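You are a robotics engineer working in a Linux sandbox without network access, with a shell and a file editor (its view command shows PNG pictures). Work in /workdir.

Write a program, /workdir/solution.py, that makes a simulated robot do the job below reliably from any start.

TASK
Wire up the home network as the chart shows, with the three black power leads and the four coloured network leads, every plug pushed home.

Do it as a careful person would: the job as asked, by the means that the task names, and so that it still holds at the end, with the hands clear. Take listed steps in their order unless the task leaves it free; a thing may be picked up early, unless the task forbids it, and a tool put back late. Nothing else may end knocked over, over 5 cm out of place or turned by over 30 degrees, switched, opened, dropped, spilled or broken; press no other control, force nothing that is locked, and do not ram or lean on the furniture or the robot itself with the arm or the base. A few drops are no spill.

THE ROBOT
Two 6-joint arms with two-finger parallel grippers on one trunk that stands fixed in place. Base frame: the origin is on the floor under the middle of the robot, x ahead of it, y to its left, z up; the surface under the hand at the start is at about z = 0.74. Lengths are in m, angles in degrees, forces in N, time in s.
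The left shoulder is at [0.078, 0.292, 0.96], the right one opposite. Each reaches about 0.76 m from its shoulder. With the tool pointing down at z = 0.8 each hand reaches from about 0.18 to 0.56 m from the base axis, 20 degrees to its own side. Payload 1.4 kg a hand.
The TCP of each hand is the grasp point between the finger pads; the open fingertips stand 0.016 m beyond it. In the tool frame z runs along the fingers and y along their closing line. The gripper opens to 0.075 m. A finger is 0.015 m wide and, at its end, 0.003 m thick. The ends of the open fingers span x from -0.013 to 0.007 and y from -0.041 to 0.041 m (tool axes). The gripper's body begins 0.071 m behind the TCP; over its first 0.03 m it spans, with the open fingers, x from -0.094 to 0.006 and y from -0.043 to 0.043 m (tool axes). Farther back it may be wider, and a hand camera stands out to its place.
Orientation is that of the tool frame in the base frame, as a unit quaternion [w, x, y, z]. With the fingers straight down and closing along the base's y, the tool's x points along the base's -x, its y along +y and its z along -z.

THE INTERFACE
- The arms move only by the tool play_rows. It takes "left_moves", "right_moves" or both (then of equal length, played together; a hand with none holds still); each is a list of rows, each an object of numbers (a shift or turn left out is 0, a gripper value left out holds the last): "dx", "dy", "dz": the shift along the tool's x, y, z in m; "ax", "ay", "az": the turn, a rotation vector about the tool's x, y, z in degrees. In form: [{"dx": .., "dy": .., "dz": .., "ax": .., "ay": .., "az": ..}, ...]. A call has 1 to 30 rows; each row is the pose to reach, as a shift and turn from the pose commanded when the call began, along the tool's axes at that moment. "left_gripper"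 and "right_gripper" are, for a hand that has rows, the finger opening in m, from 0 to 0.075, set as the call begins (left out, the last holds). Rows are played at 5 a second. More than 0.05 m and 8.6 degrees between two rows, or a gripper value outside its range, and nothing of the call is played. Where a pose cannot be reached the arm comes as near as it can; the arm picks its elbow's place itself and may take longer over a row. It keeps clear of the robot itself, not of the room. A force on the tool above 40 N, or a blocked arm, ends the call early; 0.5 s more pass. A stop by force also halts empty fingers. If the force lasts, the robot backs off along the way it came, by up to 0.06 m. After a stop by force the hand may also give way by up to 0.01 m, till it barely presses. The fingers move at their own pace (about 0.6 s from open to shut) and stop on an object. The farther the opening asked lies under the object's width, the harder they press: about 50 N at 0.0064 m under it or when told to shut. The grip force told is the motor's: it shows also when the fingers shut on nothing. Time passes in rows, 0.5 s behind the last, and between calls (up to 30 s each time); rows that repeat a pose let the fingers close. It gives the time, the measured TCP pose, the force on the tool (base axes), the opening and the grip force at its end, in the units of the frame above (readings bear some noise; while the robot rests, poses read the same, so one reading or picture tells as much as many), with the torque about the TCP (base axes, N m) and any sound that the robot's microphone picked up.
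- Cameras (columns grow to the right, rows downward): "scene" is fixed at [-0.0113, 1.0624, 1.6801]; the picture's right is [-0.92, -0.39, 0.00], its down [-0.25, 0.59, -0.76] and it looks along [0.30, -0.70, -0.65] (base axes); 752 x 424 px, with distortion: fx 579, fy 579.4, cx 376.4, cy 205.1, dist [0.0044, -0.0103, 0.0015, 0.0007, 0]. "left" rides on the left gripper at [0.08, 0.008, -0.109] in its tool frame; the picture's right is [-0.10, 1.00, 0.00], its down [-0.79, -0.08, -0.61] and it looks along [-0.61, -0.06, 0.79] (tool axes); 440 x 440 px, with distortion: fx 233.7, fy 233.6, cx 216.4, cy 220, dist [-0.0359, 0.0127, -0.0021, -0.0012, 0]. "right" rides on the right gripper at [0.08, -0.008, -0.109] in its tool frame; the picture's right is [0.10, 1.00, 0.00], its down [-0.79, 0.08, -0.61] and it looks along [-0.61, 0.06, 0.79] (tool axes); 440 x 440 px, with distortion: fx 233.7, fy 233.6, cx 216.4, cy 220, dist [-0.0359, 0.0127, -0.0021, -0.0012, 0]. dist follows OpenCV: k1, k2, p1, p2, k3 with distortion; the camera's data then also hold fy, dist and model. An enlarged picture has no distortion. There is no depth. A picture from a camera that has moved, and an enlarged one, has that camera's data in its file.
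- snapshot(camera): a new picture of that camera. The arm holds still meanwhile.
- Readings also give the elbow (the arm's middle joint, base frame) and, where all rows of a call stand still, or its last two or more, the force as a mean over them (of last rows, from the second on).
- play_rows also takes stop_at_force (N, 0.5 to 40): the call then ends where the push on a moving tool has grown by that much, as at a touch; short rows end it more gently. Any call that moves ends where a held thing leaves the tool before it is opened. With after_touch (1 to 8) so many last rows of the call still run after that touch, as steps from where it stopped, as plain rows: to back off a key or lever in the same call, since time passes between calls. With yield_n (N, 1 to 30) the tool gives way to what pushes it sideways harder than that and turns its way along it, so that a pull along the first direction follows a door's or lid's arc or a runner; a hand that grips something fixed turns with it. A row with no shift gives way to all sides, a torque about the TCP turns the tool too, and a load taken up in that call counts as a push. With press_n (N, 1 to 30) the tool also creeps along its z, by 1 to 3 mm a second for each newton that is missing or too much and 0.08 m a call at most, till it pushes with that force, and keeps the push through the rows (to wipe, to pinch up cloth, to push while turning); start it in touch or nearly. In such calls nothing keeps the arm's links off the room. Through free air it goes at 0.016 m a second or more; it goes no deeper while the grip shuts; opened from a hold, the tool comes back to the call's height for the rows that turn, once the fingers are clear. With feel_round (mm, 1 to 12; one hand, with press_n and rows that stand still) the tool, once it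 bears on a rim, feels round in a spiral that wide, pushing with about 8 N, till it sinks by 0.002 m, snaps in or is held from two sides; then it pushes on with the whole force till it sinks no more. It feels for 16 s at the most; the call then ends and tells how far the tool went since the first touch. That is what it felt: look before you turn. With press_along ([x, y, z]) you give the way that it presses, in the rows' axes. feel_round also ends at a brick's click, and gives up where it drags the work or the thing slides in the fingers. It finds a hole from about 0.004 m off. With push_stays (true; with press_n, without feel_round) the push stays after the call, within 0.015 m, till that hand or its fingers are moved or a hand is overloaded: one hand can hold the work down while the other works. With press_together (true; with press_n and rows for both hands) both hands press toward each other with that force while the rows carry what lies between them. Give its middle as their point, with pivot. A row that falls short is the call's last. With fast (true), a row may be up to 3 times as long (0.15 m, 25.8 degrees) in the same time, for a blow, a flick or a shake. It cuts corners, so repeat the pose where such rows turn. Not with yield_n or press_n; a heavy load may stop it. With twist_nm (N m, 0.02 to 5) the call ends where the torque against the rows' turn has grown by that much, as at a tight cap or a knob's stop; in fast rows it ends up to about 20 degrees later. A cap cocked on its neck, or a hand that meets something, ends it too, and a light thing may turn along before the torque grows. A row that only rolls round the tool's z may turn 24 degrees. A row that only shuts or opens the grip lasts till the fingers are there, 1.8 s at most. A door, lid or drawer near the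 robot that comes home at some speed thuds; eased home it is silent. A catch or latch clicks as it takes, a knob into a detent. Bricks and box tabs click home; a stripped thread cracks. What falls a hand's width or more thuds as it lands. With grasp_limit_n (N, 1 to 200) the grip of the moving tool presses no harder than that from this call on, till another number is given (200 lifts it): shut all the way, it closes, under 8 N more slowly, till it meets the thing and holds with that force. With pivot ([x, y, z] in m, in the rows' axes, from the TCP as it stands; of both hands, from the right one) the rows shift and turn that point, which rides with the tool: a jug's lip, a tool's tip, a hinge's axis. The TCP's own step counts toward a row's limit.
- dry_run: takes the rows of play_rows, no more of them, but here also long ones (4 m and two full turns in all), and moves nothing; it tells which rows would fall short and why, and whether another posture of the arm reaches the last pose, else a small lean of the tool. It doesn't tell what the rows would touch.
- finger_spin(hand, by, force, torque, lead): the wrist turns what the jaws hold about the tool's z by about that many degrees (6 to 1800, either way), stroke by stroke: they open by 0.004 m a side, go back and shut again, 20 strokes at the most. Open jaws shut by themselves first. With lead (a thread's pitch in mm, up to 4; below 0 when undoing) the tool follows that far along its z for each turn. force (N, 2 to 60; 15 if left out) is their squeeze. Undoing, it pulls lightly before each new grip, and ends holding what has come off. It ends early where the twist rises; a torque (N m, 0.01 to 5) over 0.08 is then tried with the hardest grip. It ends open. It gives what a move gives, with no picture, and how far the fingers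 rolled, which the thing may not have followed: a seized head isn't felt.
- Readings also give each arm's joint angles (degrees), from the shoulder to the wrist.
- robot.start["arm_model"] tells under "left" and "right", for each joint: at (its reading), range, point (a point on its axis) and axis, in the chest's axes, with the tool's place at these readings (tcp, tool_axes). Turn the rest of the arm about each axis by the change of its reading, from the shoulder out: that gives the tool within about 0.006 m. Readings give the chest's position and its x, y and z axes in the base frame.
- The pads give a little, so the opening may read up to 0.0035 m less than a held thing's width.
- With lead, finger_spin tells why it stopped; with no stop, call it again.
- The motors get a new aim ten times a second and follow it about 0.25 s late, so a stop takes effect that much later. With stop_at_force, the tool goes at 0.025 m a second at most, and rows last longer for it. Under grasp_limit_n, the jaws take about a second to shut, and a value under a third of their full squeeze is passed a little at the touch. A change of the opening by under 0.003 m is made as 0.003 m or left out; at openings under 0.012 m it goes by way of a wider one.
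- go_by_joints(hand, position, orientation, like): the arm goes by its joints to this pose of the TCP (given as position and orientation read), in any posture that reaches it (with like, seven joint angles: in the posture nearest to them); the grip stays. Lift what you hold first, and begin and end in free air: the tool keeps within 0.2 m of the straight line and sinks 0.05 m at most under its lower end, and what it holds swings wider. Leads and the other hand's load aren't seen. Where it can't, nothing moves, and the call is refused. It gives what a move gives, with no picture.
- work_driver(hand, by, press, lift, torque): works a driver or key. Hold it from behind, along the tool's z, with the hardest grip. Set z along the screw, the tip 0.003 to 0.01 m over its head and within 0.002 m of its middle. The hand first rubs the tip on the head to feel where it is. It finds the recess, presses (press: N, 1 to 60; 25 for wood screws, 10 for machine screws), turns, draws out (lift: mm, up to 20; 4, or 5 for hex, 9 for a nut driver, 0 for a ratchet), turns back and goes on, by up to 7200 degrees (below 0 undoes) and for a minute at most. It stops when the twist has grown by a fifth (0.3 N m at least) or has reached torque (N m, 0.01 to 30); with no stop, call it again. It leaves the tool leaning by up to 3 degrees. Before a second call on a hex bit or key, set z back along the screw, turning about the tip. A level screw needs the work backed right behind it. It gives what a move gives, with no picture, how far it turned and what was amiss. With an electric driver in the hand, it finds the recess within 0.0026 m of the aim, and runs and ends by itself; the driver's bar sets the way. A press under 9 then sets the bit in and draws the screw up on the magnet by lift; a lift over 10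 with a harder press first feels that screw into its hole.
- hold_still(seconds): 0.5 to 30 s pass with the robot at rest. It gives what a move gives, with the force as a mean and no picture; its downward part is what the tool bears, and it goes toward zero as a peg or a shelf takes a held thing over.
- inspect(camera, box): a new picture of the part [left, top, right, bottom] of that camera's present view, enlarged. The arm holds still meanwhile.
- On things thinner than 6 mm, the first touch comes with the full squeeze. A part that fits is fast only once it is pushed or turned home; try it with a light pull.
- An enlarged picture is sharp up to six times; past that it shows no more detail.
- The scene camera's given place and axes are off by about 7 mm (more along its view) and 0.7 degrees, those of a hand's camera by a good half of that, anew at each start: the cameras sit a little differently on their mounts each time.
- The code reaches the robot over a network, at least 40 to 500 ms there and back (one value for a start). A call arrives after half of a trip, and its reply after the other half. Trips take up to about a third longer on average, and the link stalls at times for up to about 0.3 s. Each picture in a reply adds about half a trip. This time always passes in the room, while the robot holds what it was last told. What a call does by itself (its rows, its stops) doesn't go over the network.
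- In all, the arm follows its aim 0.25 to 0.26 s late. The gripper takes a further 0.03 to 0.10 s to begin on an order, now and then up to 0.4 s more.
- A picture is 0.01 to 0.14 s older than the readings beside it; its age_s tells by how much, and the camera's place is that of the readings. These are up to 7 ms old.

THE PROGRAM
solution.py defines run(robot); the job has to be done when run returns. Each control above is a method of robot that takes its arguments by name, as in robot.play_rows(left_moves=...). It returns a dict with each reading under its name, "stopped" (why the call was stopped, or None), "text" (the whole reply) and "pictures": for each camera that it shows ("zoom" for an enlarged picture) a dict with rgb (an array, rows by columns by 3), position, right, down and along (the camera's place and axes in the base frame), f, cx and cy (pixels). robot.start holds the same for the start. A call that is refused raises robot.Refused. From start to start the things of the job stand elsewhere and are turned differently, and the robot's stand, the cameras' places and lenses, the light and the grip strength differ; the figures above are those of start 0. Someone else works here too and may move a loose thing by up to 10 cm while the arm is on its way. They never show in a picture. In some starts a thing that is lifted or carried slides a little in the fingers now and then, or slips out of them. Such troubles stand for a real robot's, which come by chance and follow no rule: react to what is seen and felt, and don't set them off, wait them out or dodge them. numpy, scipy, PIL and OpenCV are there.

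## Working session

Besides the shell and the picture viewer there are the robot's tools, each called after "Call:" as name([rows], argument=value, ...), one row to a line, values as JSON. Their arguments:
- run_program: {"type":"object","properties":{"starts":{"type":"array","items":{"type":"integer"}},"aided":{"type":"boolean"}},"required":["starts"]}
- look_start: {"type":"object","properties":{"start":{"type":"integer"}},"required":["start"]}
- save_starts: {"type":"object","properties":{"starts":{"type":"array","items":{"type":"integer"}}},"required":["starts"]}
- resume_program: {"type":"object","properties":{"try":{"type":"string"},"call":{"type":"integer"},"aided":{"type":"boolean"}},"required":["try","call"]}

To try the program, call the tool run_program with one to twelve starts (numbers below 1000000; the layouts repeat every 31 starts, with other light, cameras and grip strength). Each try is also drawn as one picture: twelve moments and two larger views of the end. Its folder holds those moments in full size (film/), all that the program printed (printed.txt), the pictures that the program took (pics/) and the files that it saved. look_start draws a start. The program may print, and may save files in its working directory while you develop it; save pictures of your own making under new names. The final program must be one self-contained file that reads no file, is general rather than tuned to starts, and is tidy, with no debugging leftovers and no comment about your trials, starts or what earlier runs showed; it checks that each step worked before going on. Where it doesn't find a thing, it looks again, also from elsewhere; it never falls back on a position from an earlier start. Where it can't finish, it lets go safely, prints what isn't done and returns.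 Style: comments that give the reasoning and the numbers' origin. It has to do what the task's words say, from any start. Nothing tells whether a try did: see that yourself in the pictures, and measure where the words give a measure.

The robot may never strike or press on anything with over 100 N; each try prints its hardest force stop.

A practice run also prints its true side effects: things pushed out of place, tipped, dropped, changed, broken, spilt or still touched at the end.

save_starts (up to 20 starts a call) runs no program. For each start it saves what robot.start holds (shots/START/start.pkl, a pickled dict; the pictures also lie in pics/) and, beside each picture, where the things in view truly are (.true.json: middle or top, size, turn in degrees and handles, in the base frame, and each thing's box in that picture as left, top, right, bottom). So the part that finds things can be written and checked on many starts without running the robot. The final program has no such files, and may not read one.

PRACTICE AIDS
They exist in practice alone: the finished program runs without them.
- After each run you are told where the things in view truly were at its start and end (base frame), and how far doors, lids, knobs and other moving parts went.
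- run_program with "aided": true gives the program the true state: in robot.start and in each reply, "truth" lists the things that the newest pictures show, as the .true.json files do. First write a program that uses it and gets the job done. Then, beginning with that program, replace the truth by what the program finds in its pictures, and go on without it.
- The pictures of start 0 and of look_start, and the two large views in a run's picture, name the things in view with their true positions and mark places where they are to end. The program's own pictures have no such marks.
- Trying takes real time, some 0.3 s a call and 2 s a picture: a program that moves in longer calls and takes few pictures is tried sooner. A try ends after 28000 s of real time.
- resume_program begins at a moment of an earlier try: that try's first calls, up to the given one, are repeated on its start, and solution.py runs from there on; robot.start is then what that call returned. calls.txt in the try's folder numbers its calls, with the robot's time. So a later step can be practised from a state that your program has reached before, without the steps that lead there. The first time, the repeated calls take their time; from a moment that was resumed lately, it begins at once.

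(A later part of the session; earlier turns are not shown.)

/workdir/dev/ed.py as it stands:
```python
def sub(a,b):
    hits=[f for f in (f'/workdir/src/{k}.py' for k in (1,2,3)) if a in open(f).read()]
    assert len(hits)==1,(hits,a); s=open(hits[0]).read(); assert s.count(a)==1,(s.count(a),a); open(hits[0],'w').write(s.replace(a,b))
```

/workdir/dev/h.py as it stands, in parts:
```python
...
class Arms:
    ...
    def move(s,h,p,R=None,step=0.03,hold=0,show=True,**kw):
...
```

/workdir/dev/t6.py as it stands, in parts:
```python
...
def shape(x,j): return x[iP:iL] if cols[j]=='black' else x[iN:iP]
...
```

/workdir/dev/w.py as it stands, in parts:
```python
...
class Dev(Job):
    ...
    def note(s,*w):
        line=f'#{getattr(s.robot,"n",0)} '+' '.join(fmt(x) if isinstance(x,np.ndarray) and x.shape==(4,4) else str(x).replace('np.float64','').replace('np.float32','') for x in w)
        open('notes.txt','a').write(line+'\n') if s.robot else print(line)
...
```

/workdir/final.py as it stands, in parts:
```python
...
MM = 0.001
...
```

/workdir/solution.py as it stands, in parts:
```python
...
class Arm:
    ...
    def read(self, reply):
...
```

View /workdir/tmp/a.png

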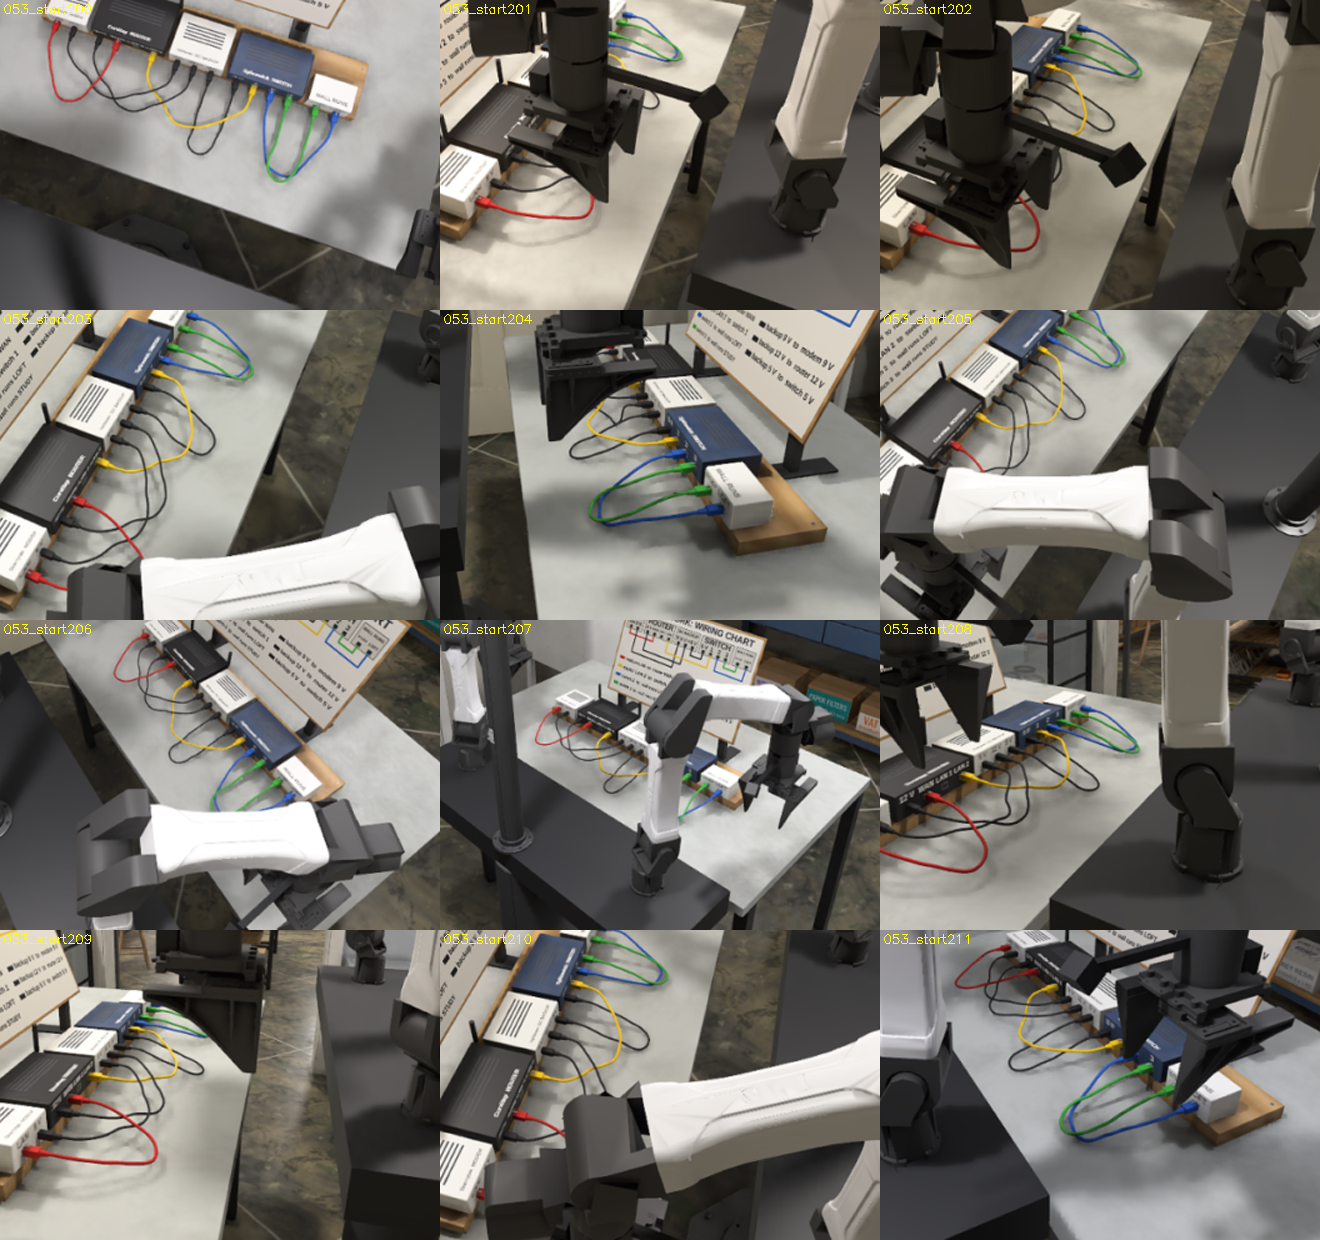

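```bash
cd /workdir; python - <<'EOF'
import cv2,glob,numpy as np
rows=[]
for r in sorted(glob.glob('runs/053_*')):
    z=sorted(glob.glob(r+'/pics/*zoom*.png'),key=lambda f:int(f.split('/')[-1].split('_')[0]))[-14:]
    ims=[]
    for f in z:
        i=cv2.imread(f); h,w=i.shape[:2]; i=i[int(.15*h):int(.75*h),int(.22*w):int(.78*w)]
        i=(255*(i/255.)**0.7).astype(np.uint8)
        ims.append(cv2.resize(i,(128,136),interpolation=cv2.INTER_AREA))
    row=np.hstack(ims); cv2.putText(row,r[-3:],(2,14),0,0.5,(0,255,255),1); rows.append(row)
cv2.imwrite('tmp/a.png',np.vstack(rows[:6])); cv2.imwrite('tmp/b.png',np.vstack(rows[6:]))
EOF
```

```text
(no output)
```

View /workdir/tmp/a.png

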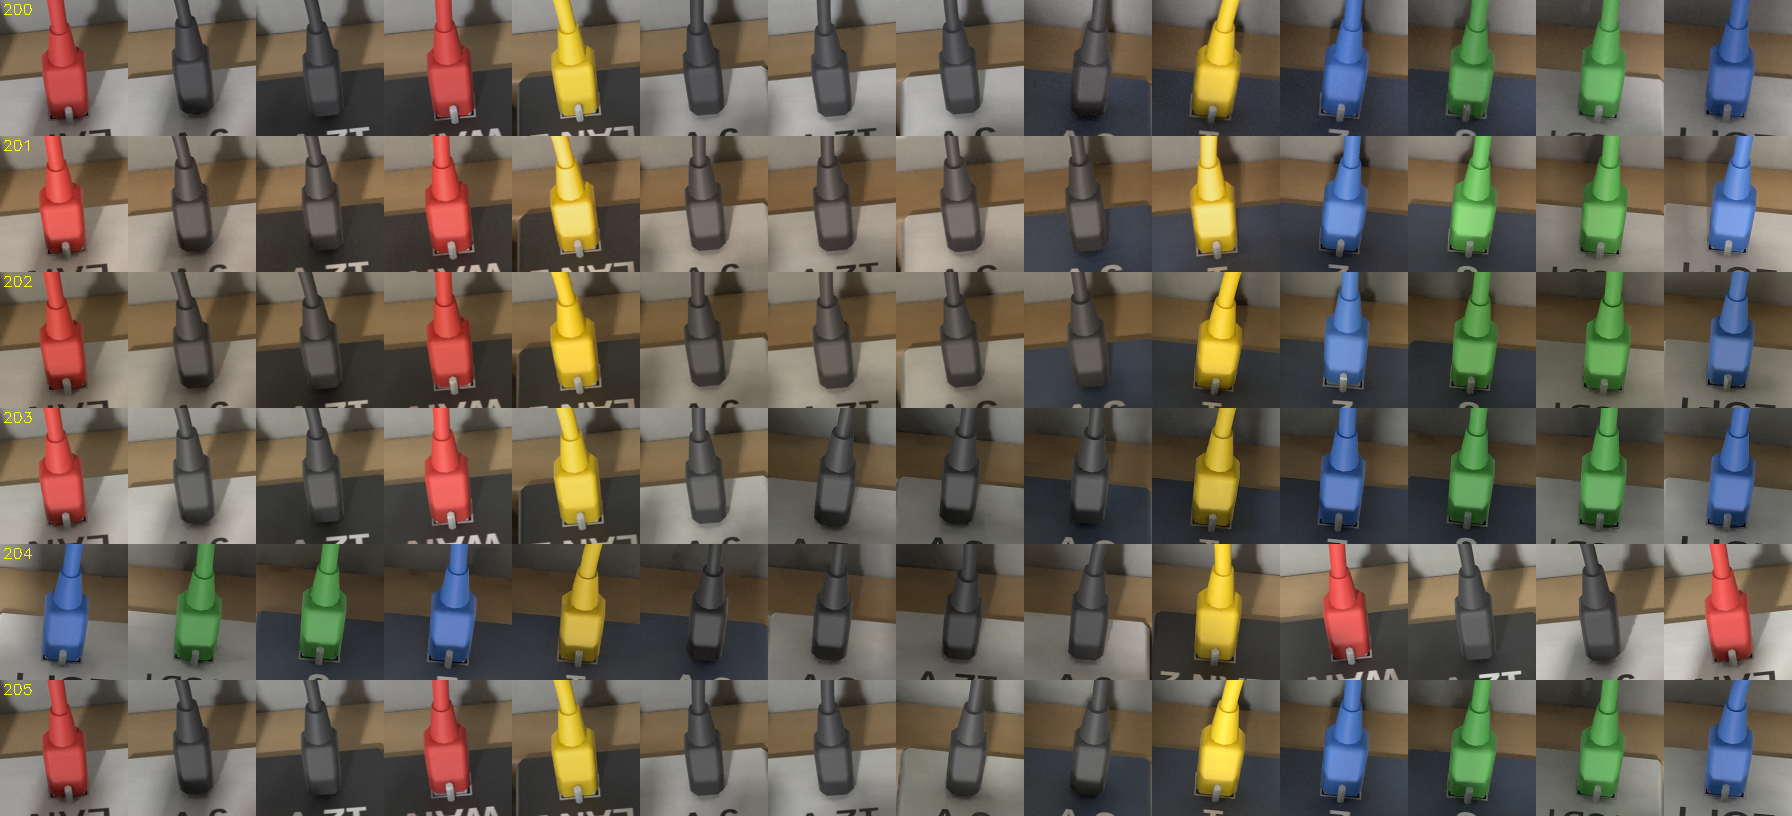

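View /workdir/tmp/b.png

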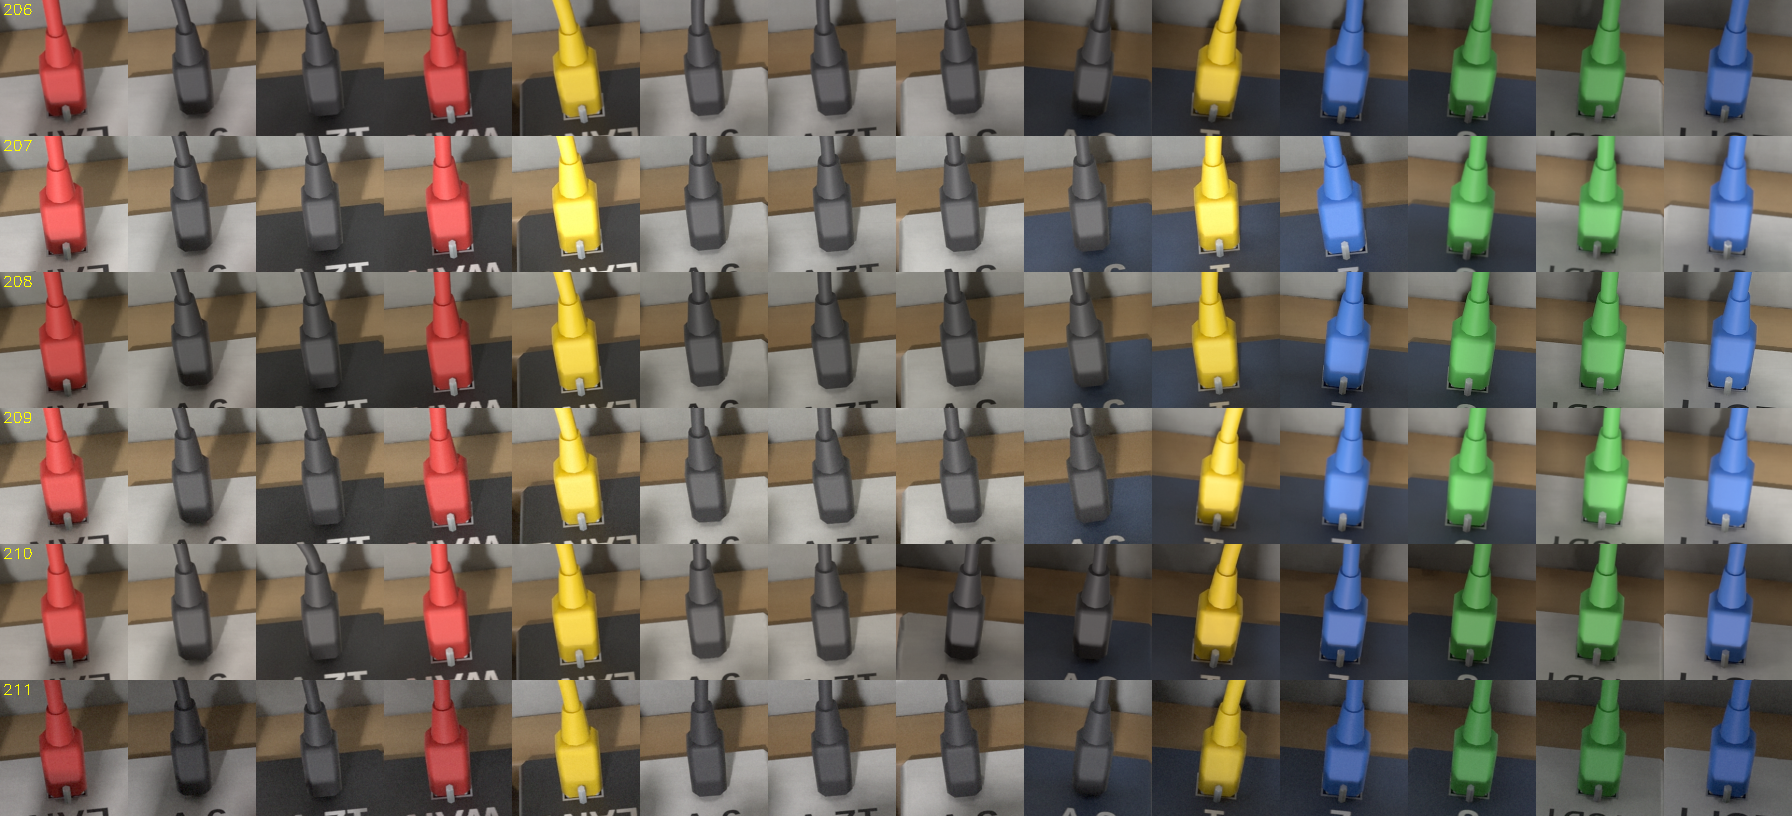

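```bash
cd /workdir; sed -n 1,60p solution.py; echo ...; grep -n -i "trial\|start [0-9]\|starts\|earlier\|layout\|practice\|truth\|debug\|todo\|\brun[s]\? " solution.py | cut -c1-170; python -m pyflakes solution.py 2>&1 | head; grep -n "import\|open(\|pickle\|imwrite\|print(" solution.py | cut -c1-150
```

```text
"""Wires up the home network as the chart shows: seven leads, fourteen plugs.

The arms' readings are off by millimetres and degrees, while a port's mouth forgives about 1.5 mm. So all work is done in the frame
of the rack (the board with the five devices), which the hand cameras keep sighting; a Kalman filter learns each arm's errors from it.

The work is a loop: survey the table, trace every lead from plug to plug, do one thing, look again. The one thing is to turn over a
lead that lies latch down, to lay a loose plug where it can be grasped, or to push a plug in till it is heard to snap home.
At the end each port is looked at closely.

The rack's frame: x into the devices, from the plane of their fronts; y to the left, from the board's middle; z up from the table.
Lengths are in m and angles in radians unless said otherwise. A pose is a 4 x 4 matrix, a twist is a rotation vector and a shift.
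The sizes of the rack, the plugs and the fingers are measured from enlarged pictures of the hand cameras.
"""
from collections import Counter
from copy import copy
from itertools import combinations, islice, product

import cv2
import numpy as np
from scipy.spatial.transform import Rotation

MM = 0.001

# The chart's seven links; it leaves their order free. A finished lead hangs in an arc over the table and traps what lies under it,
# so they are made in one sweep from right to left, with the loose leads kept ahead of the arcs.
LINKS = [("blue", "switch 2", "wall LOFT"),
         ("green", "switch 3", "wall STUDY"),
         ("black", "backup 5V", "switch 5V"),
         ("yellow", "router LAN2", "switch 1"),
         ("black", "router 12V", "backup 12V"),
         ("black", "modem 9V", "backup 9V"),
         ("red", "modem LAN", "router WAN")]


class Trouble(Exception):
    """A step didn't go as planned; the hand lets go and the job is looked at afresh."""


# ---------------------------------------------------------------------------------------------------------------------------------
# Geometry

def pose(rotation=np.eye(3), position=(0, 0, 0)):
    T = np.eye(4)
    T[:3, :3], T[:3, 3] = rotation, position
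    return T


def inverse(T):
    return pose(T[:3, :3].T, -T[:3, :3].T @ T[:3, 3])


def apply(T, points):
    return np.asarray(points, float) @ T[:3, :3].T + T[:3, 3]


def shifted(T, x=0.0, y=0.0, z=0.0):
    return pose(position=(x, y, z)) @ T


def turn(vector):
...
322:    """A power port is a hole of 6.3 mm, a network port one of 12.8 by 9 mm; on a dark device a light rim runs round it."""
528:    at, starts = np.arange(spacing / 2, ends[-1], spacing), np.r_[0, ends[:-1]]
530:    return part[a[k]], part[b[k]], ((at - starts[k]) / (ends[k] - starts[k]))[:, None], pixels[a]
1767:            earlier = [other[1:] for other, _ in queue[:k]]
1768:            sign = 1 if all(PORTS[link[1]] > PORTS[ports[0]] for ports in earlier) else -1
1772:            roofs = [ports for ports in earlier if depth_in(arc(*ports), spine) > -0.018]
1859:# A push in stages, as the plug's aim beyond home (mm) and the force. The aim runs ahead because the readings do under load.
python3.13: No module named pyflakes
14:from collections import Counter
15:from copy import copy
16:from itertools import combinations, islice, product
18:import cv2
19:import numpy as np
20:from scipy.spatial.transform import Rotation
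1411:                print("Beginning anew:", trouble)
2142:                print("Looking afresh:", str(trouble).split(";")[0])
2151:            print("The hand didn't get to its resting place:", trouble)
2153:            print(f"Not done: the {colour} lead from {left} to {right}.")
2155:            print("All seven leads are plugged in as the chart shows.")
2164:        print("Giving up:", trouble)
```

```bash
cd /workdir; python - <<'EOF'
import ast,tokenize,io
src=open('solution.py').read()
out=[]
for t in tokenize.generate_tokens(io.StringIO(src).readline):
    if t.type==tokenize.COMMENT and not t.string.startswith('# ----') and t.start[0]>60: out.append((t.start[0],t.string))
for l,s in out: print(l,s)
EOF
```

```text
107 # Pictures, and the fitting of a model's edges to them
109 # Steps in log colour, which don't depend on how bright the light is: towards lighter, and towards the board's brown.
118 # cv2.remap takes fewer than 32768 rows and columns
133 # The blur and the added 12 grey levels keep the grain of dark parts from swelling in the logarithm.
205 # A relative step peaks on the dark side of a blurred edge, so the place is taken from the plain step, by a parabola.
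270 # a step under 3 % a pixel is grain
299 # The rack
307 # the ports' axes and the devices' tops
308 # the board's front, half length and top
310 # Looks, as log brightness and log of red over blue; and each device's left and right end (mm) and look.
415 # The hand
417 # Sections of a finger in the tool's frame, from the tip back: its thickness, and its back and front edge along x.
422 # a finger's inner face lies so far outside the opening that is read
423 # The same, carried on over the gripper's body and its camera as the robot's description gives them.
456 # Plugs. A plug's frame lies in the middle of its body's front, with x along the nose and z towards the latch.
458 # The step in log colour from the table onto a lead.
557 # pixels to the millimetre
609 # The arms
612 # of the seven angles that are read, the third never moves
613 # N m a radian: the torque over the angle by which a joint trails its aim
614 # the fingertips clear the devices and the hanging leads
623 # the robot reports a pose as out of reach before the elbow is straighter than this
729 # first: where its part of the state begins
926 # Tracing the leads in views of the table from several places
929 # how far a lead's log colour lies from grey
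931 # the cost of a bend between two steps of a cable, by the radian squared; a step of the right colour earns up to 1
933 # Spots along and across a plug's outline (mm from the body's middle), and whether they are of its colour.
954 # on the table
959 # The grey table tells the camera's colour cast.
966 # the wood is yellowish, the switch bluish
969 # Black is what is grey, dark, and narrower than 24 mm; the shadows of the rack and the arm are wider.
974 # A pixel says little far to the side, behind a lead of another colour, and (about black) before anything dark.
1139 # The bridge is a Hermite curve whose bulge is sized to give it the length that is left.
1185 # Leads as obstacles, and grasps. A spot of an obstacle is a row: point, radius, direction, and how bad it is to meet it.
1304 # At a lean of 35 degrees the fingers' slanted front edge stands upright, 6 mm short of the device when the plug is home,
1305 # and the camera still clears the table.
1346 # Looking
1348 # where the views of the table are taken; each spot shows in four or five of them
1357 # the arm that is over the table
1359 # plugs that were traced, but weren't there at a closer look
1469 # Finished leads are left out, or bits of them would pass for another of their colour.
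1524 # Where a cable passes over a plug's nose, the tracing may have taken that end for the boot.
1564 # Choosing what to do next
1580 # colours that need no turning over
1581 # where a grasp ended in trouble
1582 # where plugs were laid since one last went home
1583 # how often each link's lead was moved out of the way
1584 # how often an arm has failed at a port
1585 # how often the plug in a port was pressed home again
1586 # steps since the last progress
1640 # Once the fingers let go, the cable may turn the plug on by half as much again.
1682 # Lifted, the stretch before the pinch straightens; the stretch behind it must still reach round to the other plug.
1689 # A finished lead that hangs over this one can't be crossed: it would be drawn taut round the fingers.
1694 # what would still hang over the edge
1695 # The plug is lifted no higher than it must be, which spares its partner from being rolled.
1698 # It is first drawn out backwards from under a lead that lies on it, which would else be hooked and twisted.
1729 # At 0.21 the lead hangs free. So high up, the wrist reaches only with the tool leaning ahead.
1771 # Places count outwards here. The fingers want 0.038 beside a plug, and a lead's plugs rest 0.054 apart.
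1808 # The cable's twist rolls a plug upright only on one side of its partner; the two sides are tried in turn.
1835 # A lead that lies on top would be thrown over, so it is plugged in first.
1856 # Doing it
1858 # the job is 14 steps and a dozen for laying leads aside; it is given up after so many, or so many in vain
1859 # A push in stages, as the plug's aim beyond home (mm) and the force. The aim runs ahead because the readings do under load.
1860 # A network plug snaps home at about 16 N, a power plug at about 20 N; a push of over 30 N may be stopped as a blocked arm.
1890 # the cables are 3.7 and 4.6 mm thick
1913 # The bodies are 12 and 14 mm wide, and the pads sink in by 1.2 mm. A power plug on an edge may be held across its corners.
1917 # The pads centre the plug and turn it square to them.
1926 # Up to 0.08, and towards 0.06 before the rack: away from the devices, or a little away from the robot's trunk.
1984 # a stopped arm is told to stay where it is
1989 # A plug that lags behind stands on the rim, or is only slow to slide in; it isn't pushed hard before that is clear.
1996 # The push is eased off bit by bit, or the wrist would spring back and pull the plug out.
2001 # The plug went in but not home, so the fingers have met the device. The port holds it while they take it farther back.
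2022 # A plug that has slid or tipped is taken anew if the fingers wouldn't clear the device (intrusion keeps 3 mm from it),
2023 # or if the tool would have to lean by more than 48 degrees, where the wrist pushes unevenly.
2030 # From 0.036 away the port itself still shows between the fingers.
2059 # The plug is measured where its cable is slack: within 0.15 of a partner that is home.
```

```bash
cd /workdir; grep -n "except" src/*.py; cat > /tmp/e.py <<'EOF'
from ed import sub
sub('''    """A step didn't go as planned; the hand lets go and the job is looked at afresh."""
''','''    """A step didn't go as planned; the hand lets go and the job is looked at afresh."""


# A picture that shows too little can leave a fit without points or without a solution; that is met like any other trouble.
TROUBLES = (Trouble, np.linalg.LinAlgError, ValueError, IndexError, cv2.error)
''')
sub('''            except Trouble as trouble:
                print("Beginning anew:", trouble)''','''            except TROUBLES as trouble:
                print("Beginning anew:", trouble)''')
sub('''        except Trouble:
            if move.arm.gap > 6 * MM:''','''        except TROUBLES:
            if move.arm.gap > 6 * MM:''')
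sub('''        except Trouble:
            self.failures.append''','''        except TROUBLES:
            self.failures.append''')
sub('''            except Trouble as trouble:
                self.note("TROUBLE", str(trouble)[:90])  #DEV
''','''            except TROUBLES as trouble:
                self.note("TROUBLE", repr(trouble)[:90])  #DEV
''')
EOF
cd dev; python -c "exec(open('/tmp/e.py').read())"; cd ..; python build.py; diff bak_final_053.py final.py; sed -n '/def work/,/def finish/p' final.py
```

```text
src/2.py:132:        except self.robot.Refused as refusal:
src/3.py:189:        except Trouble:
src/3.py:229:            except Trouble as trouble:
src/3.py:823:            except Trouble:
src/3.py:909:        except Trouble:
src/3.py:959:        except Trouble:
src/3.py:991:            except Trouble as trouble:
src/3.py:1001:        except Trouble as trouble:
src/3.py:1014:    except Trouble as trouble:
2170 lines; too long: []
unused ['run']
38a39,42
> # A picture that shows too little can leave a fit without points or without a solution; that is met like any other trouble.
> TROUBLES = (Trouble, np.linalg.LinAlgError, ValueError, IndexError, cv2.error)
> 
> 
1410c1414
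<             except Trouble as trouble:
---
>             except TROUBLES as trouble:
2062c2066
<         except Trouble:
---
>         except TROUBLES:
2111c2115
<         except Trouble:
---
>         except TROUBLES:
2141c2145
<             except Trouble as trouble:
---
>             except TROUBLES as trouble:
    def work(self):
        """Goes on till all plugs are seen to be home, or till nothing has come of many steps."""
        troubled = False
        for _ in range(STEPS):
            try:
                if troubled:
                    self.forget_all()
                    self.park(self.out)
                troubled, popped = False, any(arm.heard("pop") for arm in self.arms)
                if popped or not self.undone():
                    proud = [name for name in self.check_ports(popped) if self.pressed[name] < 2]
                    for arm in self.arms:
                        arm.sounds.clear()
                    if proud and not self.undone():
                        for name in proud:
                            self.press_home(name)
                        continue
                if not self.undone() or self.setbacks > SETBACKS:
                    return
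                self.setbacks += 1
                self.step()
            except TROUBLES as trouble:
                print("Looking afresh:", str(trouble).split(";")[0])
                troubled = True

    def finish(self):
```

```bash
cd /workdir; cp final.py solution.py; cp final.py bak_final_054.py
```

```text
(no output)
```

Call:
run_program(starts=[213,214,215,216,217,218,219,220,221,222,223,224])

```text
start 213: the program ran to its end; ended at 1641 s after 984 calls; force stops 0; side effects: none; picture: runs/054_start213/film.png
truly, at the start (base frame, m): network lead middle [0.264, 0.296, 0.746]; network plug middle [0.336, 0.375, 0.746], turned -57.0 degrees; network plug middle [0.363, 0.337, 0.746], turned -53.0 degrees; power lead middle [0.268, 0.262, 0.743]; power plug middle [0.373, 0.262, 0.746], turned -104.0 degrees; power plug middle [0.366, 0.222, 0.746], turned -98.0 degrees; power lead middle [0.309, 0.105, 0.743]; power plug middle [0.408, 0.144, 0.746], turned -83.0 degrees; power plug middle [0.415, 0.09, 0.746], turned -83.0 degrees; network lead middle [0.258, -0.006, 0.743]; network plug middle [0.347, 0.054, 0.746], turned -70.0 degrees; network plug middle [0.365, 0.003, 0.746], turned -70.0 degrees; power lead middle [0.299, -0.095, 0.743]; power plug middle [0.395, -0.048, 0.746], turned -78.0 degrees; power plug middle [0.406, -0.101, 0.746], turned -78.0 degrees; network lead middle [0.246, -0.142, 0.745]
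truly, at the end (base frame, m): network lead middle [0.348, 0.27, 0.772]; network plug middle [0.446, 0.342, 0.785], turned -91.0 degrees; network plug middle [0.447, 0.201, 0.785], turned -90.0 degrees; power lead middle [0.365, 0.182, 0.774]; power plug middle [0.445, 0.302, 0.785], turned -90.0 degrees; power plug middle [0.445, 0.064, 0.785], turned -90.0 degrees; power lead middle [0.36, 0.133, 0.77]; power plug middle [0.445, 0.241, 0.785], turned -90.0 degrees; power plug middle [0.445, 0.026, 0.785], turned -90.0 degrees; network lead middle [0.362, 0.005, 0.772]; network plug middle [0.446, 0.119, 0.785], turned -89.0 degrees; network plug middle [0.446, -0.107, 0.785], turned -91.0 degrees; power lead middle [0.345, -0.04, 0.764]; power plug middle [0.445, -0.012, 0.785], turned -90.0 degrees; power plug middle [0.445, -0.069, 0.785], turned -90.0 degrees; network lead middle [0.349, -0.215, 0.767]
All seven leads are plugged in as the chart shows.

start 214: the program ran to its end; ended at 1652 s after 1131 calls; force stops 0; side effects: none; picture: runs/054_start214/film.png
truly, at the start (base frame, m): network lead middle [0.347, 0.278, 0.743]; network plug middle [0.44, 0.332, 0.746], turned -74.0 degrees; network plug middle [0.455, 0.28, 0.746], turned -74.0 degrees; power lead middle [0.37, 0.202, 0.743]; power plug middle [0.48, 0.213, 0.746], turned -92.0 degrees; power plug middle [0.464, 0.166, 0.746], turned -97.0 degrees; power lead middle [0.4, 0.107, 0.743]; power plug middle [0.505, 0.106, 0.746], turned -101.0 degrees; power plug middle [0.495, 0.057, 0.746], turned -106.0 degrees; network lead middle [0.375, 0.017, 0.743]; network plug middle [0.482, 0.003, 0.746], turned -112.0 degrees; network plug middle [0.462, -0.047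, 0.746], turned -112.0 degrees; power lead middle [0.418, -0.064, 0.747]; power plug middle [0.518, -0.062, 0.746], turned -98.0 degrees; power plug middle [0.511, -0.116, 0.746], turned -98.0 degrees; network lead middle [0.35, -0.167, 0.743]
truly, at the end (base frame, m): network lead middle [0.449, 0.22, 0.77]; network plug middle [0.547, 0.151, 0.785], turned -90.0 degrees; power lead middle [0.466, 0.132, 0.773]; power plug middle [0.545, 0.014, 0.785], turned -91.0 degrees; power lead middle [0.46, 0.083, 0.769]; power plug middle [0.545, 0.191, 0.785], turned -90.0 degrees; power plug middle [0.545, -0.024, 0.785], turned -90.0 degrees; network lead middle [0.463, -0.044, 0.771]; network plug middle [0.547, 0.069, 0.785], turned -90.0 degrees; network plug middle [0.546, -0.157, 0.785], turned -91.0 degrees; power lead middle [0.468, -0.125, 0.801]; power plug middle [0.545, -0.063, 0.785], turned -88.0 degrees; power plug middle [0.544, -0.119, 0.785], turned -90.0 degrees; network lead middle [0.448, -0.266, 0.768]; network plug middle [0.546, -0.195, 0.785], turned -89.0 degrees; network plug middle [0.546, -0.334, 0.785], turned -91.0 degrees
Looking afresh: a black plug isn't where it was seen
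All seven leads are plugged in as the chart shows.

start 215: the program ran to its end; ended at 1463 s after 1039 calls; force stops 0; side effects: none; picture: runs/054_start215/film.png
truly, at the start (base frame, m): network lead middle [0.321, 0.196, 0.744]; network plug middle [0.411, 0.252, 0.746], turned -74.0 degrees; network plug middle [0.43, 0.201, 0.746], turned -74.0 degrees; power lead middle [0.396, 0.197, 0.743]; power plug middle [0.502, 0.207, 0.746], turned -99.0 degrees; power plug middle [0.494, 0.153, 0.746], turned -99.0 degrees; power lead middle [0.398, 0.111, 0.743]; power plug middle [0.504, 0.098, 0.746], turned -112.0 degrees; power plug middle [0.484, 0.048, 0.746], turned -112.0 degrees; network lead middle [0.384, 0.023, 0.743]; network plug middle [0.484, -0.018, 0.746], turned -127.0 degrees; network plug middle [0.452, -0.062, 0.746], turned -127.0 degrees; power lead middle [0.321, -0.152, 0.743]; power plug middle [0.39, -0.071, 0.746], turned -55.0 degrees; power plug middle [0.421, -0.116, 0.746], turned -55.0 degrees; network lead middle [0.35, -0.237, 0.743]
truly, at the end (base frame, m): network lead middle [0.448, 0.22, 0.771]; network plug middle [0.547, 0.292, 0.785], turned -90.0 degrees; network plug middle [0.546, 0.151, 0.785], turned -90.0 degrees; power lead middle [0.465, 0.132, 0.774]; power plug middle [0.545, 0.252, 0.785], turned -89.0 degrees; power plug middle [0.545, 0.014, 0.785], turned -91.0 degrees; power lead middle [0.46, 0.083, 0.771]; power plug middle [0.545, 0.191, 0.785], turned -90.0 degrees; power plug middle [0.545, -0.024, 0.785], turned -90.0 degrees; network lead middle [0.462, -0.045, 0.772]; network plug middle [0.546, 0.068, 0.785], turned -89.0 degrees; network plug middle [0.546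, -0.157, 0.785], turned -91.0 degrees; power lead middle [0.445, -0.094, 0.764]; power plug middle [0.545, -0.062, 0.785], turned -89.0 degrees; power plug middle [0.545, -0.119, 0.785], turned -90.0 degrees; network lead middle [0.448, -0.264, 0.769]
All seven leads are plugged in as the chart shows.

start 216: the program ran to its end; ended at 1302 s after 950 calls; force stops 0; side effects: none; picture: runs/054_start216/film.png
truly, at the start (base frame, m): network lead middle [0.375, 0.434, 0.743]; network plug middle [0.482, 0.422, 0.746], turned -111.0 degrees; network plug middle [0.463, 0.372, 0.746], turned -111.0 degrees; power lead middle [0.326, 0.252, 0.743]; power plug middle [0.433, 0.259, 0.746], turned -101.0 degrees; power plug middle [0.423, 0.206, 0.746], turned -101.0 degrees; power lead middle [0.359, 0.171, 0.743]; power plug middle [0.465, 0.167, 0.746], turned -107.0 degrees; power plug middle [0.45, 0.115, 0.746], turned -107.0 degrees; network lead middle [0.344, 0.02, 0.744]; network plug middle [0.445, 0.056, 0.746], turned -85.0 degrees; network plug middle [0.452, 0.002, 0.746], turned -85.0 degrees; power lead middle [0.263, -0.014, 0.743]; power plug middle [0.357, 0.036, 0.746], turned -77.0 degrees; power plug middle [0.37, -0.017, 0.746], turned -77.0 degrees; network lead middle [0.35, -0.226, 0.743]
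truly, at the end (base frame, m): network lead middle [0.399, 0.27, 0.77]; network plug middle [0.497, 0.342, 0.785], turned -90.0 degrees; power lead middle [0.416, 0.182, 0.773]; power plug middle [0.495, 0.302, 0.785], turned -90.0 degrees; power plug middle [0.495, 0.064, 0.785], turned -90.0 degrees; power lead middle [0.41, 0.133, 0.77]; power plug middle [0.495, 0.241, 0.785], turned -90.0 degrees; power plug middle [0.495, 0.026, 0.785], turned -91.0 degrees; network lead middle [0.413, 0.005, 0.771]; network plug middle [0.496, 0.118, 0.785], turned -89.0 degrees; network plug middle [0.496, -0.107, 0.785], turned -91.0 degrees; power lead middle [0.395, -0.042, 0.763]; power plug middle [0.494, -0.012, 0.785], turned -91.0 degrees; power plug middle [0.495, -0.069, 0.785], turned -90.0 degrees; network lead middle [0.398, -0.213, 0.768]; network plug middle [0.496, -0.145, 0.785], turned -90.0 degrees
All seven leads are plugged in as the chart shows.

start 217: the program ran to its end; ended at 1203 s after 919 calls; force stops 0; side effects: none; picture: runs/054_start217/film.png
truly, at the start (base frame, m): network lead middle [0.323, 0.488, 0.743]; network plug middle [0.43, 0.478, 0.746], turned -110.0 degrees; network plug middle [0.411, 0.427, 0.746], turned -110.0 degrees; power lead middle [0.284, 0.314, 0.743]; power plug middle [0.391, 0.317, 0.746], turned -103.0 degrees; power plug middle [0.379, 0.265, 0.746], turned -103.0 degrees; power lead middle [0.308, 0.167, 0.743]; power plug middle [0.4, 0.22, 0.746], turned -75.0 degrees; power plug middle [0.416, 0.168, 0.746], turned -75.0 degrees; network lead middle [0.267, 0.13, 0.745]; network plug middle [0.375, 0.124, 0.746], turned -108.0 degrees; network plug middle [0.358,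 0.071, 0.746], turned -108.0 degrees; power lead middle [0.31, 0.061, 0.744]; power plug middle [0.415, 0.067, 0.746], turned -101.0 degrees; power plug middle [0.405, 0.014, 0.746], turned -101.0 degrees; network lead middle [0.259, -0.109, 0.743]
truly, at the end (base frame, m): network lead middle [0.349, 0.32, 0.77]; network plug middle [0.446, 0.392, 0.785], turned -90.0 degrees; network plug middle [0.447, 0.251, 0.785], turned -90.0 degrees; power lead middle [0.366, 0.232, 0.773]; power plug middle [0.445, 0.352, 0.785], turned -90.0 degrees; power plug middle [0.445, 0.114, 0.785], turned -90.0 degrees; power lead middle [0.36, 0.184, 0.769]; power plug middle [0.445, 0.291, 0.785], turned -90.0 degrees; power plug middle [0.445, 0.076, 0.785], turned -91.0 degrees; network lead middle [0.363, 0.056, 0.771]; network plug middle [0.446, 0.169, 0.785], turned -90.0 degrees; network plug middle [0.446, -0.057, 0.785], turned -91.0 degrees; power lead middle [0.346, 0.012, 0.763]; power plug middle [0.445, 0.038, 0.785], turned -91.0 degrees; power plug middle [0.445, -0.019, 0.785], turned -90.0 degrees; network lead middle [0.349, -0.163, 0.767]
All seven leads are plugged in as the chart shows.

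start 218: the program ran to its end; ended at 2474 s after 1716 calls; force stops 0; side effects: none; picture: runs/054_start218/film.png
truly, at the start (base frame, m): network lead middle [0.321, 0.352, 0.743]; network plug middle [0.395, 0.428, 0.746], turned -59.0 degrees; network plug middle [0.425, 0.383, 0.746], turned -60.0 degrees; power lead middle [0.307, 0.27, 0.743]; power plug middle [0.414, 0.281, 0.746], turned -94.0 degrees; power plug middle [0.405, 0.229, 0.746], turned -100.0 degrees; power lead middle [0.359, 0.193, 0.743]; power plug middle [0.465, 0.203, 0.746], turned -99.0 degrees; power plug middle [0.457, 0.15, 0.746], turned -99.0 degrees; network lead middle [0.298, 0.162, 0.745]; network plug middle [0.405, 0.186, 0.746], turned -91.0 degrees; network plug middle [0.4, 0.132, 0.746], turned -92.0 degrees; power lead middle [0.333, 0.029, 0.743]; power plug middle [0.439, 0.013, 0.746], turned -113.0 degrees; power plug middle [0.418, -0.037, 0.746], turned -113.0 degrees; network lead middle [0.278, -0.192, 0.743]
truly, at the end (base frame, m): network lead middle [0.399, 0.32, 0.771]; network plug middle [0.497, 0.392, 0.785], turned -90.0 degrees; power lead middle [0.416, 0.234, 0.773]; power plug middle [0.495, 0.352, 0.785], turned -90.0 degrees; power plug middle [0.495, 0.114, 0.785], turned -91.0 degrees; power lead middle [0.459, 0.172, 0.771]; power plug middle [0.495, 0.29, 0.785], turned -88.0 degrees; power plug middle [0.494, 0.076, 0.785], turned -93.0 degrees; network lead middle [0.412, 0.057, 0.772]; network plug middle [0.496, -0.057, 0.785], turned -91.0 degrees; power lead middle [0.395, 0.012, 0.764]; power plug middle [0.495, 0.038, 0.785], turned -91.0 degrees; power plug middle [0.495, -0.019, 0.785],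 turned -90.0 degrees; network lead middle [0.399, -0.163, 0.766]; network plug middle [0.496, -0.095, 0.785], turned -90.0 degrees; network plug middle [0.496, -0.234, 0.785], turned -90.0 degrees
Looking afresh: the fingers didn't shut on the cable
Looking afresh: the fingers didn't shut on the cable
Looking afresh: the fingers didn't shut on the cable
Looking afresh: the fingers didn't shut on the cable
Looking afresh: a black plug isn't where it was seen
Looking afresh: the fingers didn't shut on the cable
Looking afresh: the fingers didn't shut on the plug's sides
Looking afresh: a black plug isn't where it was seen
Looking afresh: the fingers didn't shut on the cable
All seven leads are plugged in as the chart shows.

start 219: the program ran to its end; ended at 1385 s after 943 calls; force stops 0; side effects: none; picture: runs/054_start219/film.png
truly, at the start (base frame, m): network lead middle [0.353, 0.34, 0.744]; network plug middle [0.43, 0.414, 0.746], turned -61.0 degrees; network plug middle [0.458, 0.368, 0.746], turned -61.0 degrees; power lead middle [0.361, 0.259, 0.743]; power plug middle [0.468, 0.269, 0.746], turned -96.0 degrees; power plug middle [0.457, 0.217, 0.746], turned -101.0 degrees; power lead middle [0.362, 0.107, 0.747]; power plug middle [0.466, 0.127, 0.746], turned -98.0 degrees; power plug middle [0.459, 0.073, 0.746], turned -98.0 degrees; network lead middle [0.285, 0.073, 0.743]; network plug middle [0.377, 0.13, 0.746], turned -72.0 degrees; network plug middle [0.393, 0.078, 0.746], turned -72.0 degrees; power lead middle [0.367, -0.11, 0.743]; power plug middle [0.435, -0.028, 0.746], turned -54.0 degrees; power plug middle [0.467, -0.072, 0.746], turned -54.0 degrees; network lead middle [0.281, -0.226, 0.743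]
truly, at the end (base frame, m): network lead middle [0.398, 0.27, 0.771]; network plug middle [0.497, 0.342, 0.785], turned -90.0 degrees; power lead middle [0.416, 0.182, 0.773]; power plug middle [0.495, 0.064, 0.785], turned -91.0 degrees; power lead middle [0.411, 0.13, 0.771]; power plug middle [0.495, 0.026, 0.785], turned -90.0 degrees; network lead middle [0.412, 0.005, 0.773]; network plug middle [0.496, 0.118, 0.785], turned -89.0 degrees; network plug middle [0.496, -0.107, 0.785], turned -91.0 degrees; power lead middle [0.395, -0.041, 0.765]; power plug middle [0.495, -0.012, 0.785], turned -90.0 degrees; power plug middle [0.494, -0.069, 0.786], turned -89.0 degrees; network lead middle [0.398, -0.213, 0.769]; network plug middle [0.496, -0.145, 0.785], turned -89.0 degrees; network plug middle [0.496, -0.284, 0.785], turned -90.0 degrees; network lead middle [0.393, -0.211, 0.771]
All seven leads are plugged in as the chart shows.

start 220: the program ran to its end; ended at 1827 s after 1193 calls; force stops 0; side effects: none; picture: runs/054_start220/film.png
truly, at the start (base frame, m): network lead middle [0.323, 0.275, 0.743]; network plug middle [0.427, 0.305, 0.746], turned -89.0 degrees; network plug middle [0.428, 0.251, 0.746], turned -89.0 degrees; power lead middle [0.4, 0.236, 0.744]; power plug middle [0.503, 0.246, 0.746], turned -96.0 degrees; power plug middle [0.497, 0.192, 0.746], turned -96.0 degrees; power lead middle [0.379, 0.09, 0.743]; power plug middle [0.469, 0.146, 0.746], turned -78.0 degrees; power plug middle [0.487, 0.09, 0.746], turned -73.0 degrees; network lead middle [0.392, 0.074, 0.746]; network plug middle [0.495, 0.043, 0.746], turned -122.0 degrees; network plug middle [0.468, -0.004, 0.746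], turned -121.0 degrees; power lead middle [0.404, -0.052, 0.743]; power plug middle [0.509, -0.067, 0.746], turned -112.0 degrees; power plug middle [0.489, -0.117, 0.746], turned -112.0 degrees; network lead middle [0.412, -0.201, 0.745]
truly, at the end (base frame, m): network lead middle [0.451, 0.274, 0.767]; network plug middle [0.547, 0.342, 0.785], turned -90.0 degrees; network plug middle [0.547, 0.201, 0.785], turned -90.0 degrees; power lead middle [0.466, 0.185, 0.771]; power plug middle [0.545, 0.302, 0.785], turned -90.0 degrees; power plug middle [0.545, 0.064, 0.785], turned -92.0 degrees; power lead middle [0.462, 0.13, 0.767]; power plug middle [0.545, 0.241, 0.785], turned -90.0 degrees; power plug middle [0.545, 0.026, 0.785], turned -90.0 degrees; network lead middle [0.462, 0.006, 0.77]; network plug middle [0.546, 0.118, 0.785], turned -87.0 degrees; network plug middle [0.546, -0.107, 0.785], turned -91.0 degrees; power lead middle [0.445, -0.038, 0.763]; power plug middle [0.545, -0.012, 0.785], turned -90.0 degrees; power plug middle [0.545, -0.069, 0.785], turned -90.0 degrees; network lead middle [0.45, -0.216, 0.764]
All seven leads are plugged in as the chart shows.

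start 221: the program ran to its end; ended at 1380 s after 1010 calls; force stops 0; side effects: none; picture: runs/054_start221/film.png
truly, at the start (base frame, m): network lead middle [0.332, 0.335, 0.743]; network plug middle [0.433, 0.373, 0.746], turned -84.0 degrees; network plug middle [0.439, 0.32, 0.746], turned -84.0 degrees; power lead middle [0.359, 0.217, 0.743]; power plug middle [0.459, 0.256, 0.746], turned -83.0 degrees; power plug middle [0.465, 0.202, 0.746], turned -83.0 degrees; power lead middle [0.395, 0.131, 0.743]; power plug middle [0.496, 0.168, 0.746], turned -84.0 degrees; power plug middle [0.501, 0.114, 0.746], turned -84.0 degrees; network lead middle [0.362, -0.021, 0.746]; network plug middle [0.443, 0.046, 0.746], turned -65.0 degrees; network plug middle [0.468, 0.006, 0.746], turned -63.0 degrees; power lead middle [0.364, -0.06, 0.743]; power plug middle [0.481, -0.066, 0.746], turned -106.0 degrees; power plug middle [0.439, -0.127, 0.746], turned -107.0 degrees; network lead middle [0.366, -0.184, 0.743]
truly, at the end (base frame, m): network lead middle [0.449, 0.27, 0.77]; network plug middle [0.547, 0.342, 0.785], turned -90.0 degrees; network plug middle [0.547, 0.201, 0.785], turned -90.0 degrees; power lead middle [0.466, 0.182, 0.773]; power plug middle [0.545, 0.302, 0.785], turned -90.0 degrees; power plug middle [0.545, 0.064, 0.785], turned -90.0 degrees; power lead middle [0.46, 0.133, 0.77]; power plug middle [0.545, 0.026, 0.785], turned -90.0 degrees; network lead middle [0.462, 0.005, 0.772]; network plug middle [0.546, 0.118, 0.785], turned -89.0 degrees; network plug middle [0.546, -0.107, 0.785], turned -90.0 degrees; power lead middle [0.445, -0.037, 0.764]; power plug middle [0.545, -0.012, 0.785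], turned -90.0 degrees; power plug middle [0.545, -0.069, 0.785], turned -90.0 degrees; network lead middle [0.449, -0.213, 0.766]; network plug middle [0.546, -0.145, 0.785], turned -89.0 degrees
All seven leads are plugged in as the chart shows.

start 222: the program ran to its end; ended at 1548 s after 966 calls; force stops 0; side effects: none; picture: runs/054_start222/film.png
truly, at the start (base frame, m): network lead middle [0.324, 0.278, 0.743]; network plug middle [0.426, 0.309, 0.746], turned -86.0 degrees; network plug middle [0.43, 0.256, 0.746], turned -87.0 degrees; power lead middle [0.336, 0.2, 0.743]; power plug middle [0.443, 0.203, 0.746], turned -104.0 degrees; power plug middle [0.43, 0.15, 0.746], turned -104.0 degrees; power lead middle [0.32, 0.099, 0.743]; power plug middle [0.426, 0.099, 0.746], turned -105.0 degrees; power plug middle [0.413, 0.046, 0.746], turned -105.0 degrees; network lead middle [0.285, -0.019, 0.743]; network plug middle [0.389, 0.01, 0.746], turned -89.0 degrees; network plug middle [0.389, -0.044, 0.746], turned -89.0 degrees; power lead middle [0.318, -0.117, 0.743]; power plug middle [0.423, -0.096, 0.746], turned -93.0 degrees; power plug middle [0.42, -0.15, 0.746], turned -93.0 degrees; network lead middle [0.318, -0.245, 0.743]
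truly, at the end (base frame, m): network lead middle [0.399, 0.22, 0.77]; network plug middle [0.496, 0.292, 0.785], turned -90.0 degrees; network plug middle [0.497, 0.151, 0.785], turned -90.0 degrees; power lead middle [0.416, 0.132, 0.774]; power plug middle [0.495, 0.252, 0.785], turned -90.0 degrees; power plug middle [0.495, 0.014, 0.785], turned -90.0 degrees; power lead middle [0.41, 0.083, 0.771]; power plug middle [0.495, 0.191, 0.785], turned -90.0 degrees; power plug middle [0.495, -0.024, 0.785], turned -91.0 degrees; network lead middle [0.412, -0.045, 0.773]; network plug middle [0.497, 0.069, 0.785], turned -90.0 degrees; network plug middle [0.496, -0.157, 0.785], turned -91.0 degrees; power lead middle [0.395, -0.088, 0.765]; power plug middle [0.495, -0.062, 0.785], turned -90.0 degrees; power plug middle [0.495, -0.119, 0.785], turned -90.0 degrees; network lead middle [0.398, -0.264, 0.768]
All seven leads are plugged in as the chart shows.

start 223: the program ran to its end; ended at 1509 s after 987 calls; force stops 0; side effects: none; picture: runs/054_start223/film.png
truly, at the start (base frame, m): network lead middle [0.405, 0.259, 0.763]; network plug middle [0.488, 0.324, 0.75], turned -142.0 degrees; network plug middle [0.506, 0.275, 0.748], turned 12.0 degrees; power lead middle [0.402, 0.289, 0.746]; power plug middle [0.491, 0.228, 0.747], turned -138.0 degrees; power plug middle [0.447, 0.194, 0.746], turned -138.0 degrees; power lead middle [0.383, 0.04, 0.743]; power plug middle [0.453, 0.119, 0.746], turned -55.0 degrees; power plug middle [0.485, 0.075, 0.746], turned -55.0 degrees; network lead middle [0.398, -0.008, 0.754]; network plug middle [0.503, 0.016, 0.746], turned -106.0 degrees; network plug middle [0.488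, -0.035, 0.746], turned -106.0 degrees; power lead middle [0.306, -0.045, 0.743]; power plug middle [0.408, -0.014, 0.746], turned -85.0 degrees; power plug middle [0.411, -0.068, 0.746], turned -89.0 degrees; network lead middle [0.397, -0.266, 0.743]
truly, at the end (base frame, m): network lead middle [0.451, 0.219, 0.764]; network plug middle [0.546, 0.292, 0.785], turned -90.0 degrees; network plug middle [0.546, 0.151, 0.785], turned -90.0 degrees; power lead middle [0.467, 0.131, 0.772]; power plug middle [0.545, 0.252, 0.785], turned -89.0 degrees; power plug middle [0.545, 0.014, 0.785], turned -90.0 degrees; power lead middle [0.46, 0.084, 0.771]; power plug middle [0.545, 0.191, 0.785], turned -90.0 degrees; power plug middle [0.545, -0.024, 0.785], turned -91.0 degrees; network lead middle [0.467, -0.049, 0.779]; network plug middle [0.546, 0.068, 0.785], turned -89.0 degrees; network plug middle [0.546, -0.157, 0.785], turned -91.0 degrees; power lead middle [0.445, -0.095, 0.765]; power plug middle [0.545, -0.062, 0.785], turned -90.0 degrees; power plug middle [0.544, -0.119, 0.785], turned -90.0 degrees; network lead middle [0.448, -0.263, 0.768]
Looking afresh: the black plug has slid in the fingers
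All seven leads are plugged in as the chart shows.

start 224: the program ran to its end; ended at 1621 s after 1128 calls; force stops 0; side effects: none; picture: runs/054_start224/film.png
truly, at the start (base frame, m): network lead middle [0.336, 0.423, 0.743]; network plug middle [0.438, 0.458, 0.746], turned -85.0 degrees; network plug middle [0.442, 0.405, 0.746], turned -85.0 degrees; power lead middle [0.404, 0.362, 0.743]; power plug middle [0.508, 0.396, 0.746], turned -83.0 degrees; power plug middle [0.506, 0.345, 0.746], turned -85.0 degrees; power lead middle [0.404, 0.306, 0.745]; power plug middle [0.502, 0.265, 0.746], turned -125.0 degrees; power plug middle [0.47, 0.222, 0.746], turned -128.0 degrees; network lead middle [0.364, 0.109, 0.743]; network plug middle [0.456, 0.161, 0.746], turned -70.0 degrees; network plug middle [0.474, 0.11, 0.746], turned -70.0 degrees; power lead middle [0.381, -0.004, 0.743]; power plug middle [0.471, 0.054, 0.746], turned -73.0 degrees; power plug middle [0.488, 0.002, 0.746], turned -72.0 degrees; network lead middle [0.305, 0.041, 0.743]
truly, at the end (base frame, m): network lead middle [0.448, 0.37, 0.772]; network plug middle [0.546, 0.442, 0.785], turned -90.0 degrees; network plug middle [0.546, 0.301, 0.785], turned -91.0 degrees; power lead middle [0.466, 0.282, 0.774]; power plug middle [0.545, 0.402, 0.785], turned -89.0 degrees; power plug middle [0.545, 0.164, 0.785], turned -90.0 degrees; power lead middle [0.46, 0.233, 0.771]; power plug middle [0.545, 0.341, 0.785], turned -90.0 degrees; power plug middle [0.543, 0.126, 0.785], turned -91.0 degrees; network lead middle [0.462, 0.107, 0.773]; network plug middle [0.546, 0.219, 0.785], turned -89.0 degrees; network plug middle [0.546, -0.007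, 0.785], turned -91.0 degrees; power lead middle [0.445, 0.062, 0.764]; power plug middle [0.545, 0.088, 0.785], turned -90.0 degrees; power plug middle [0.545, 0.031, 0.785], turned -90.0 degrees; network lead middle [0.448, -0.113, 0.768]
Looking afresh: the fingers didn't shut on the cable
All seven leads are plugged in as the chart shows.
```

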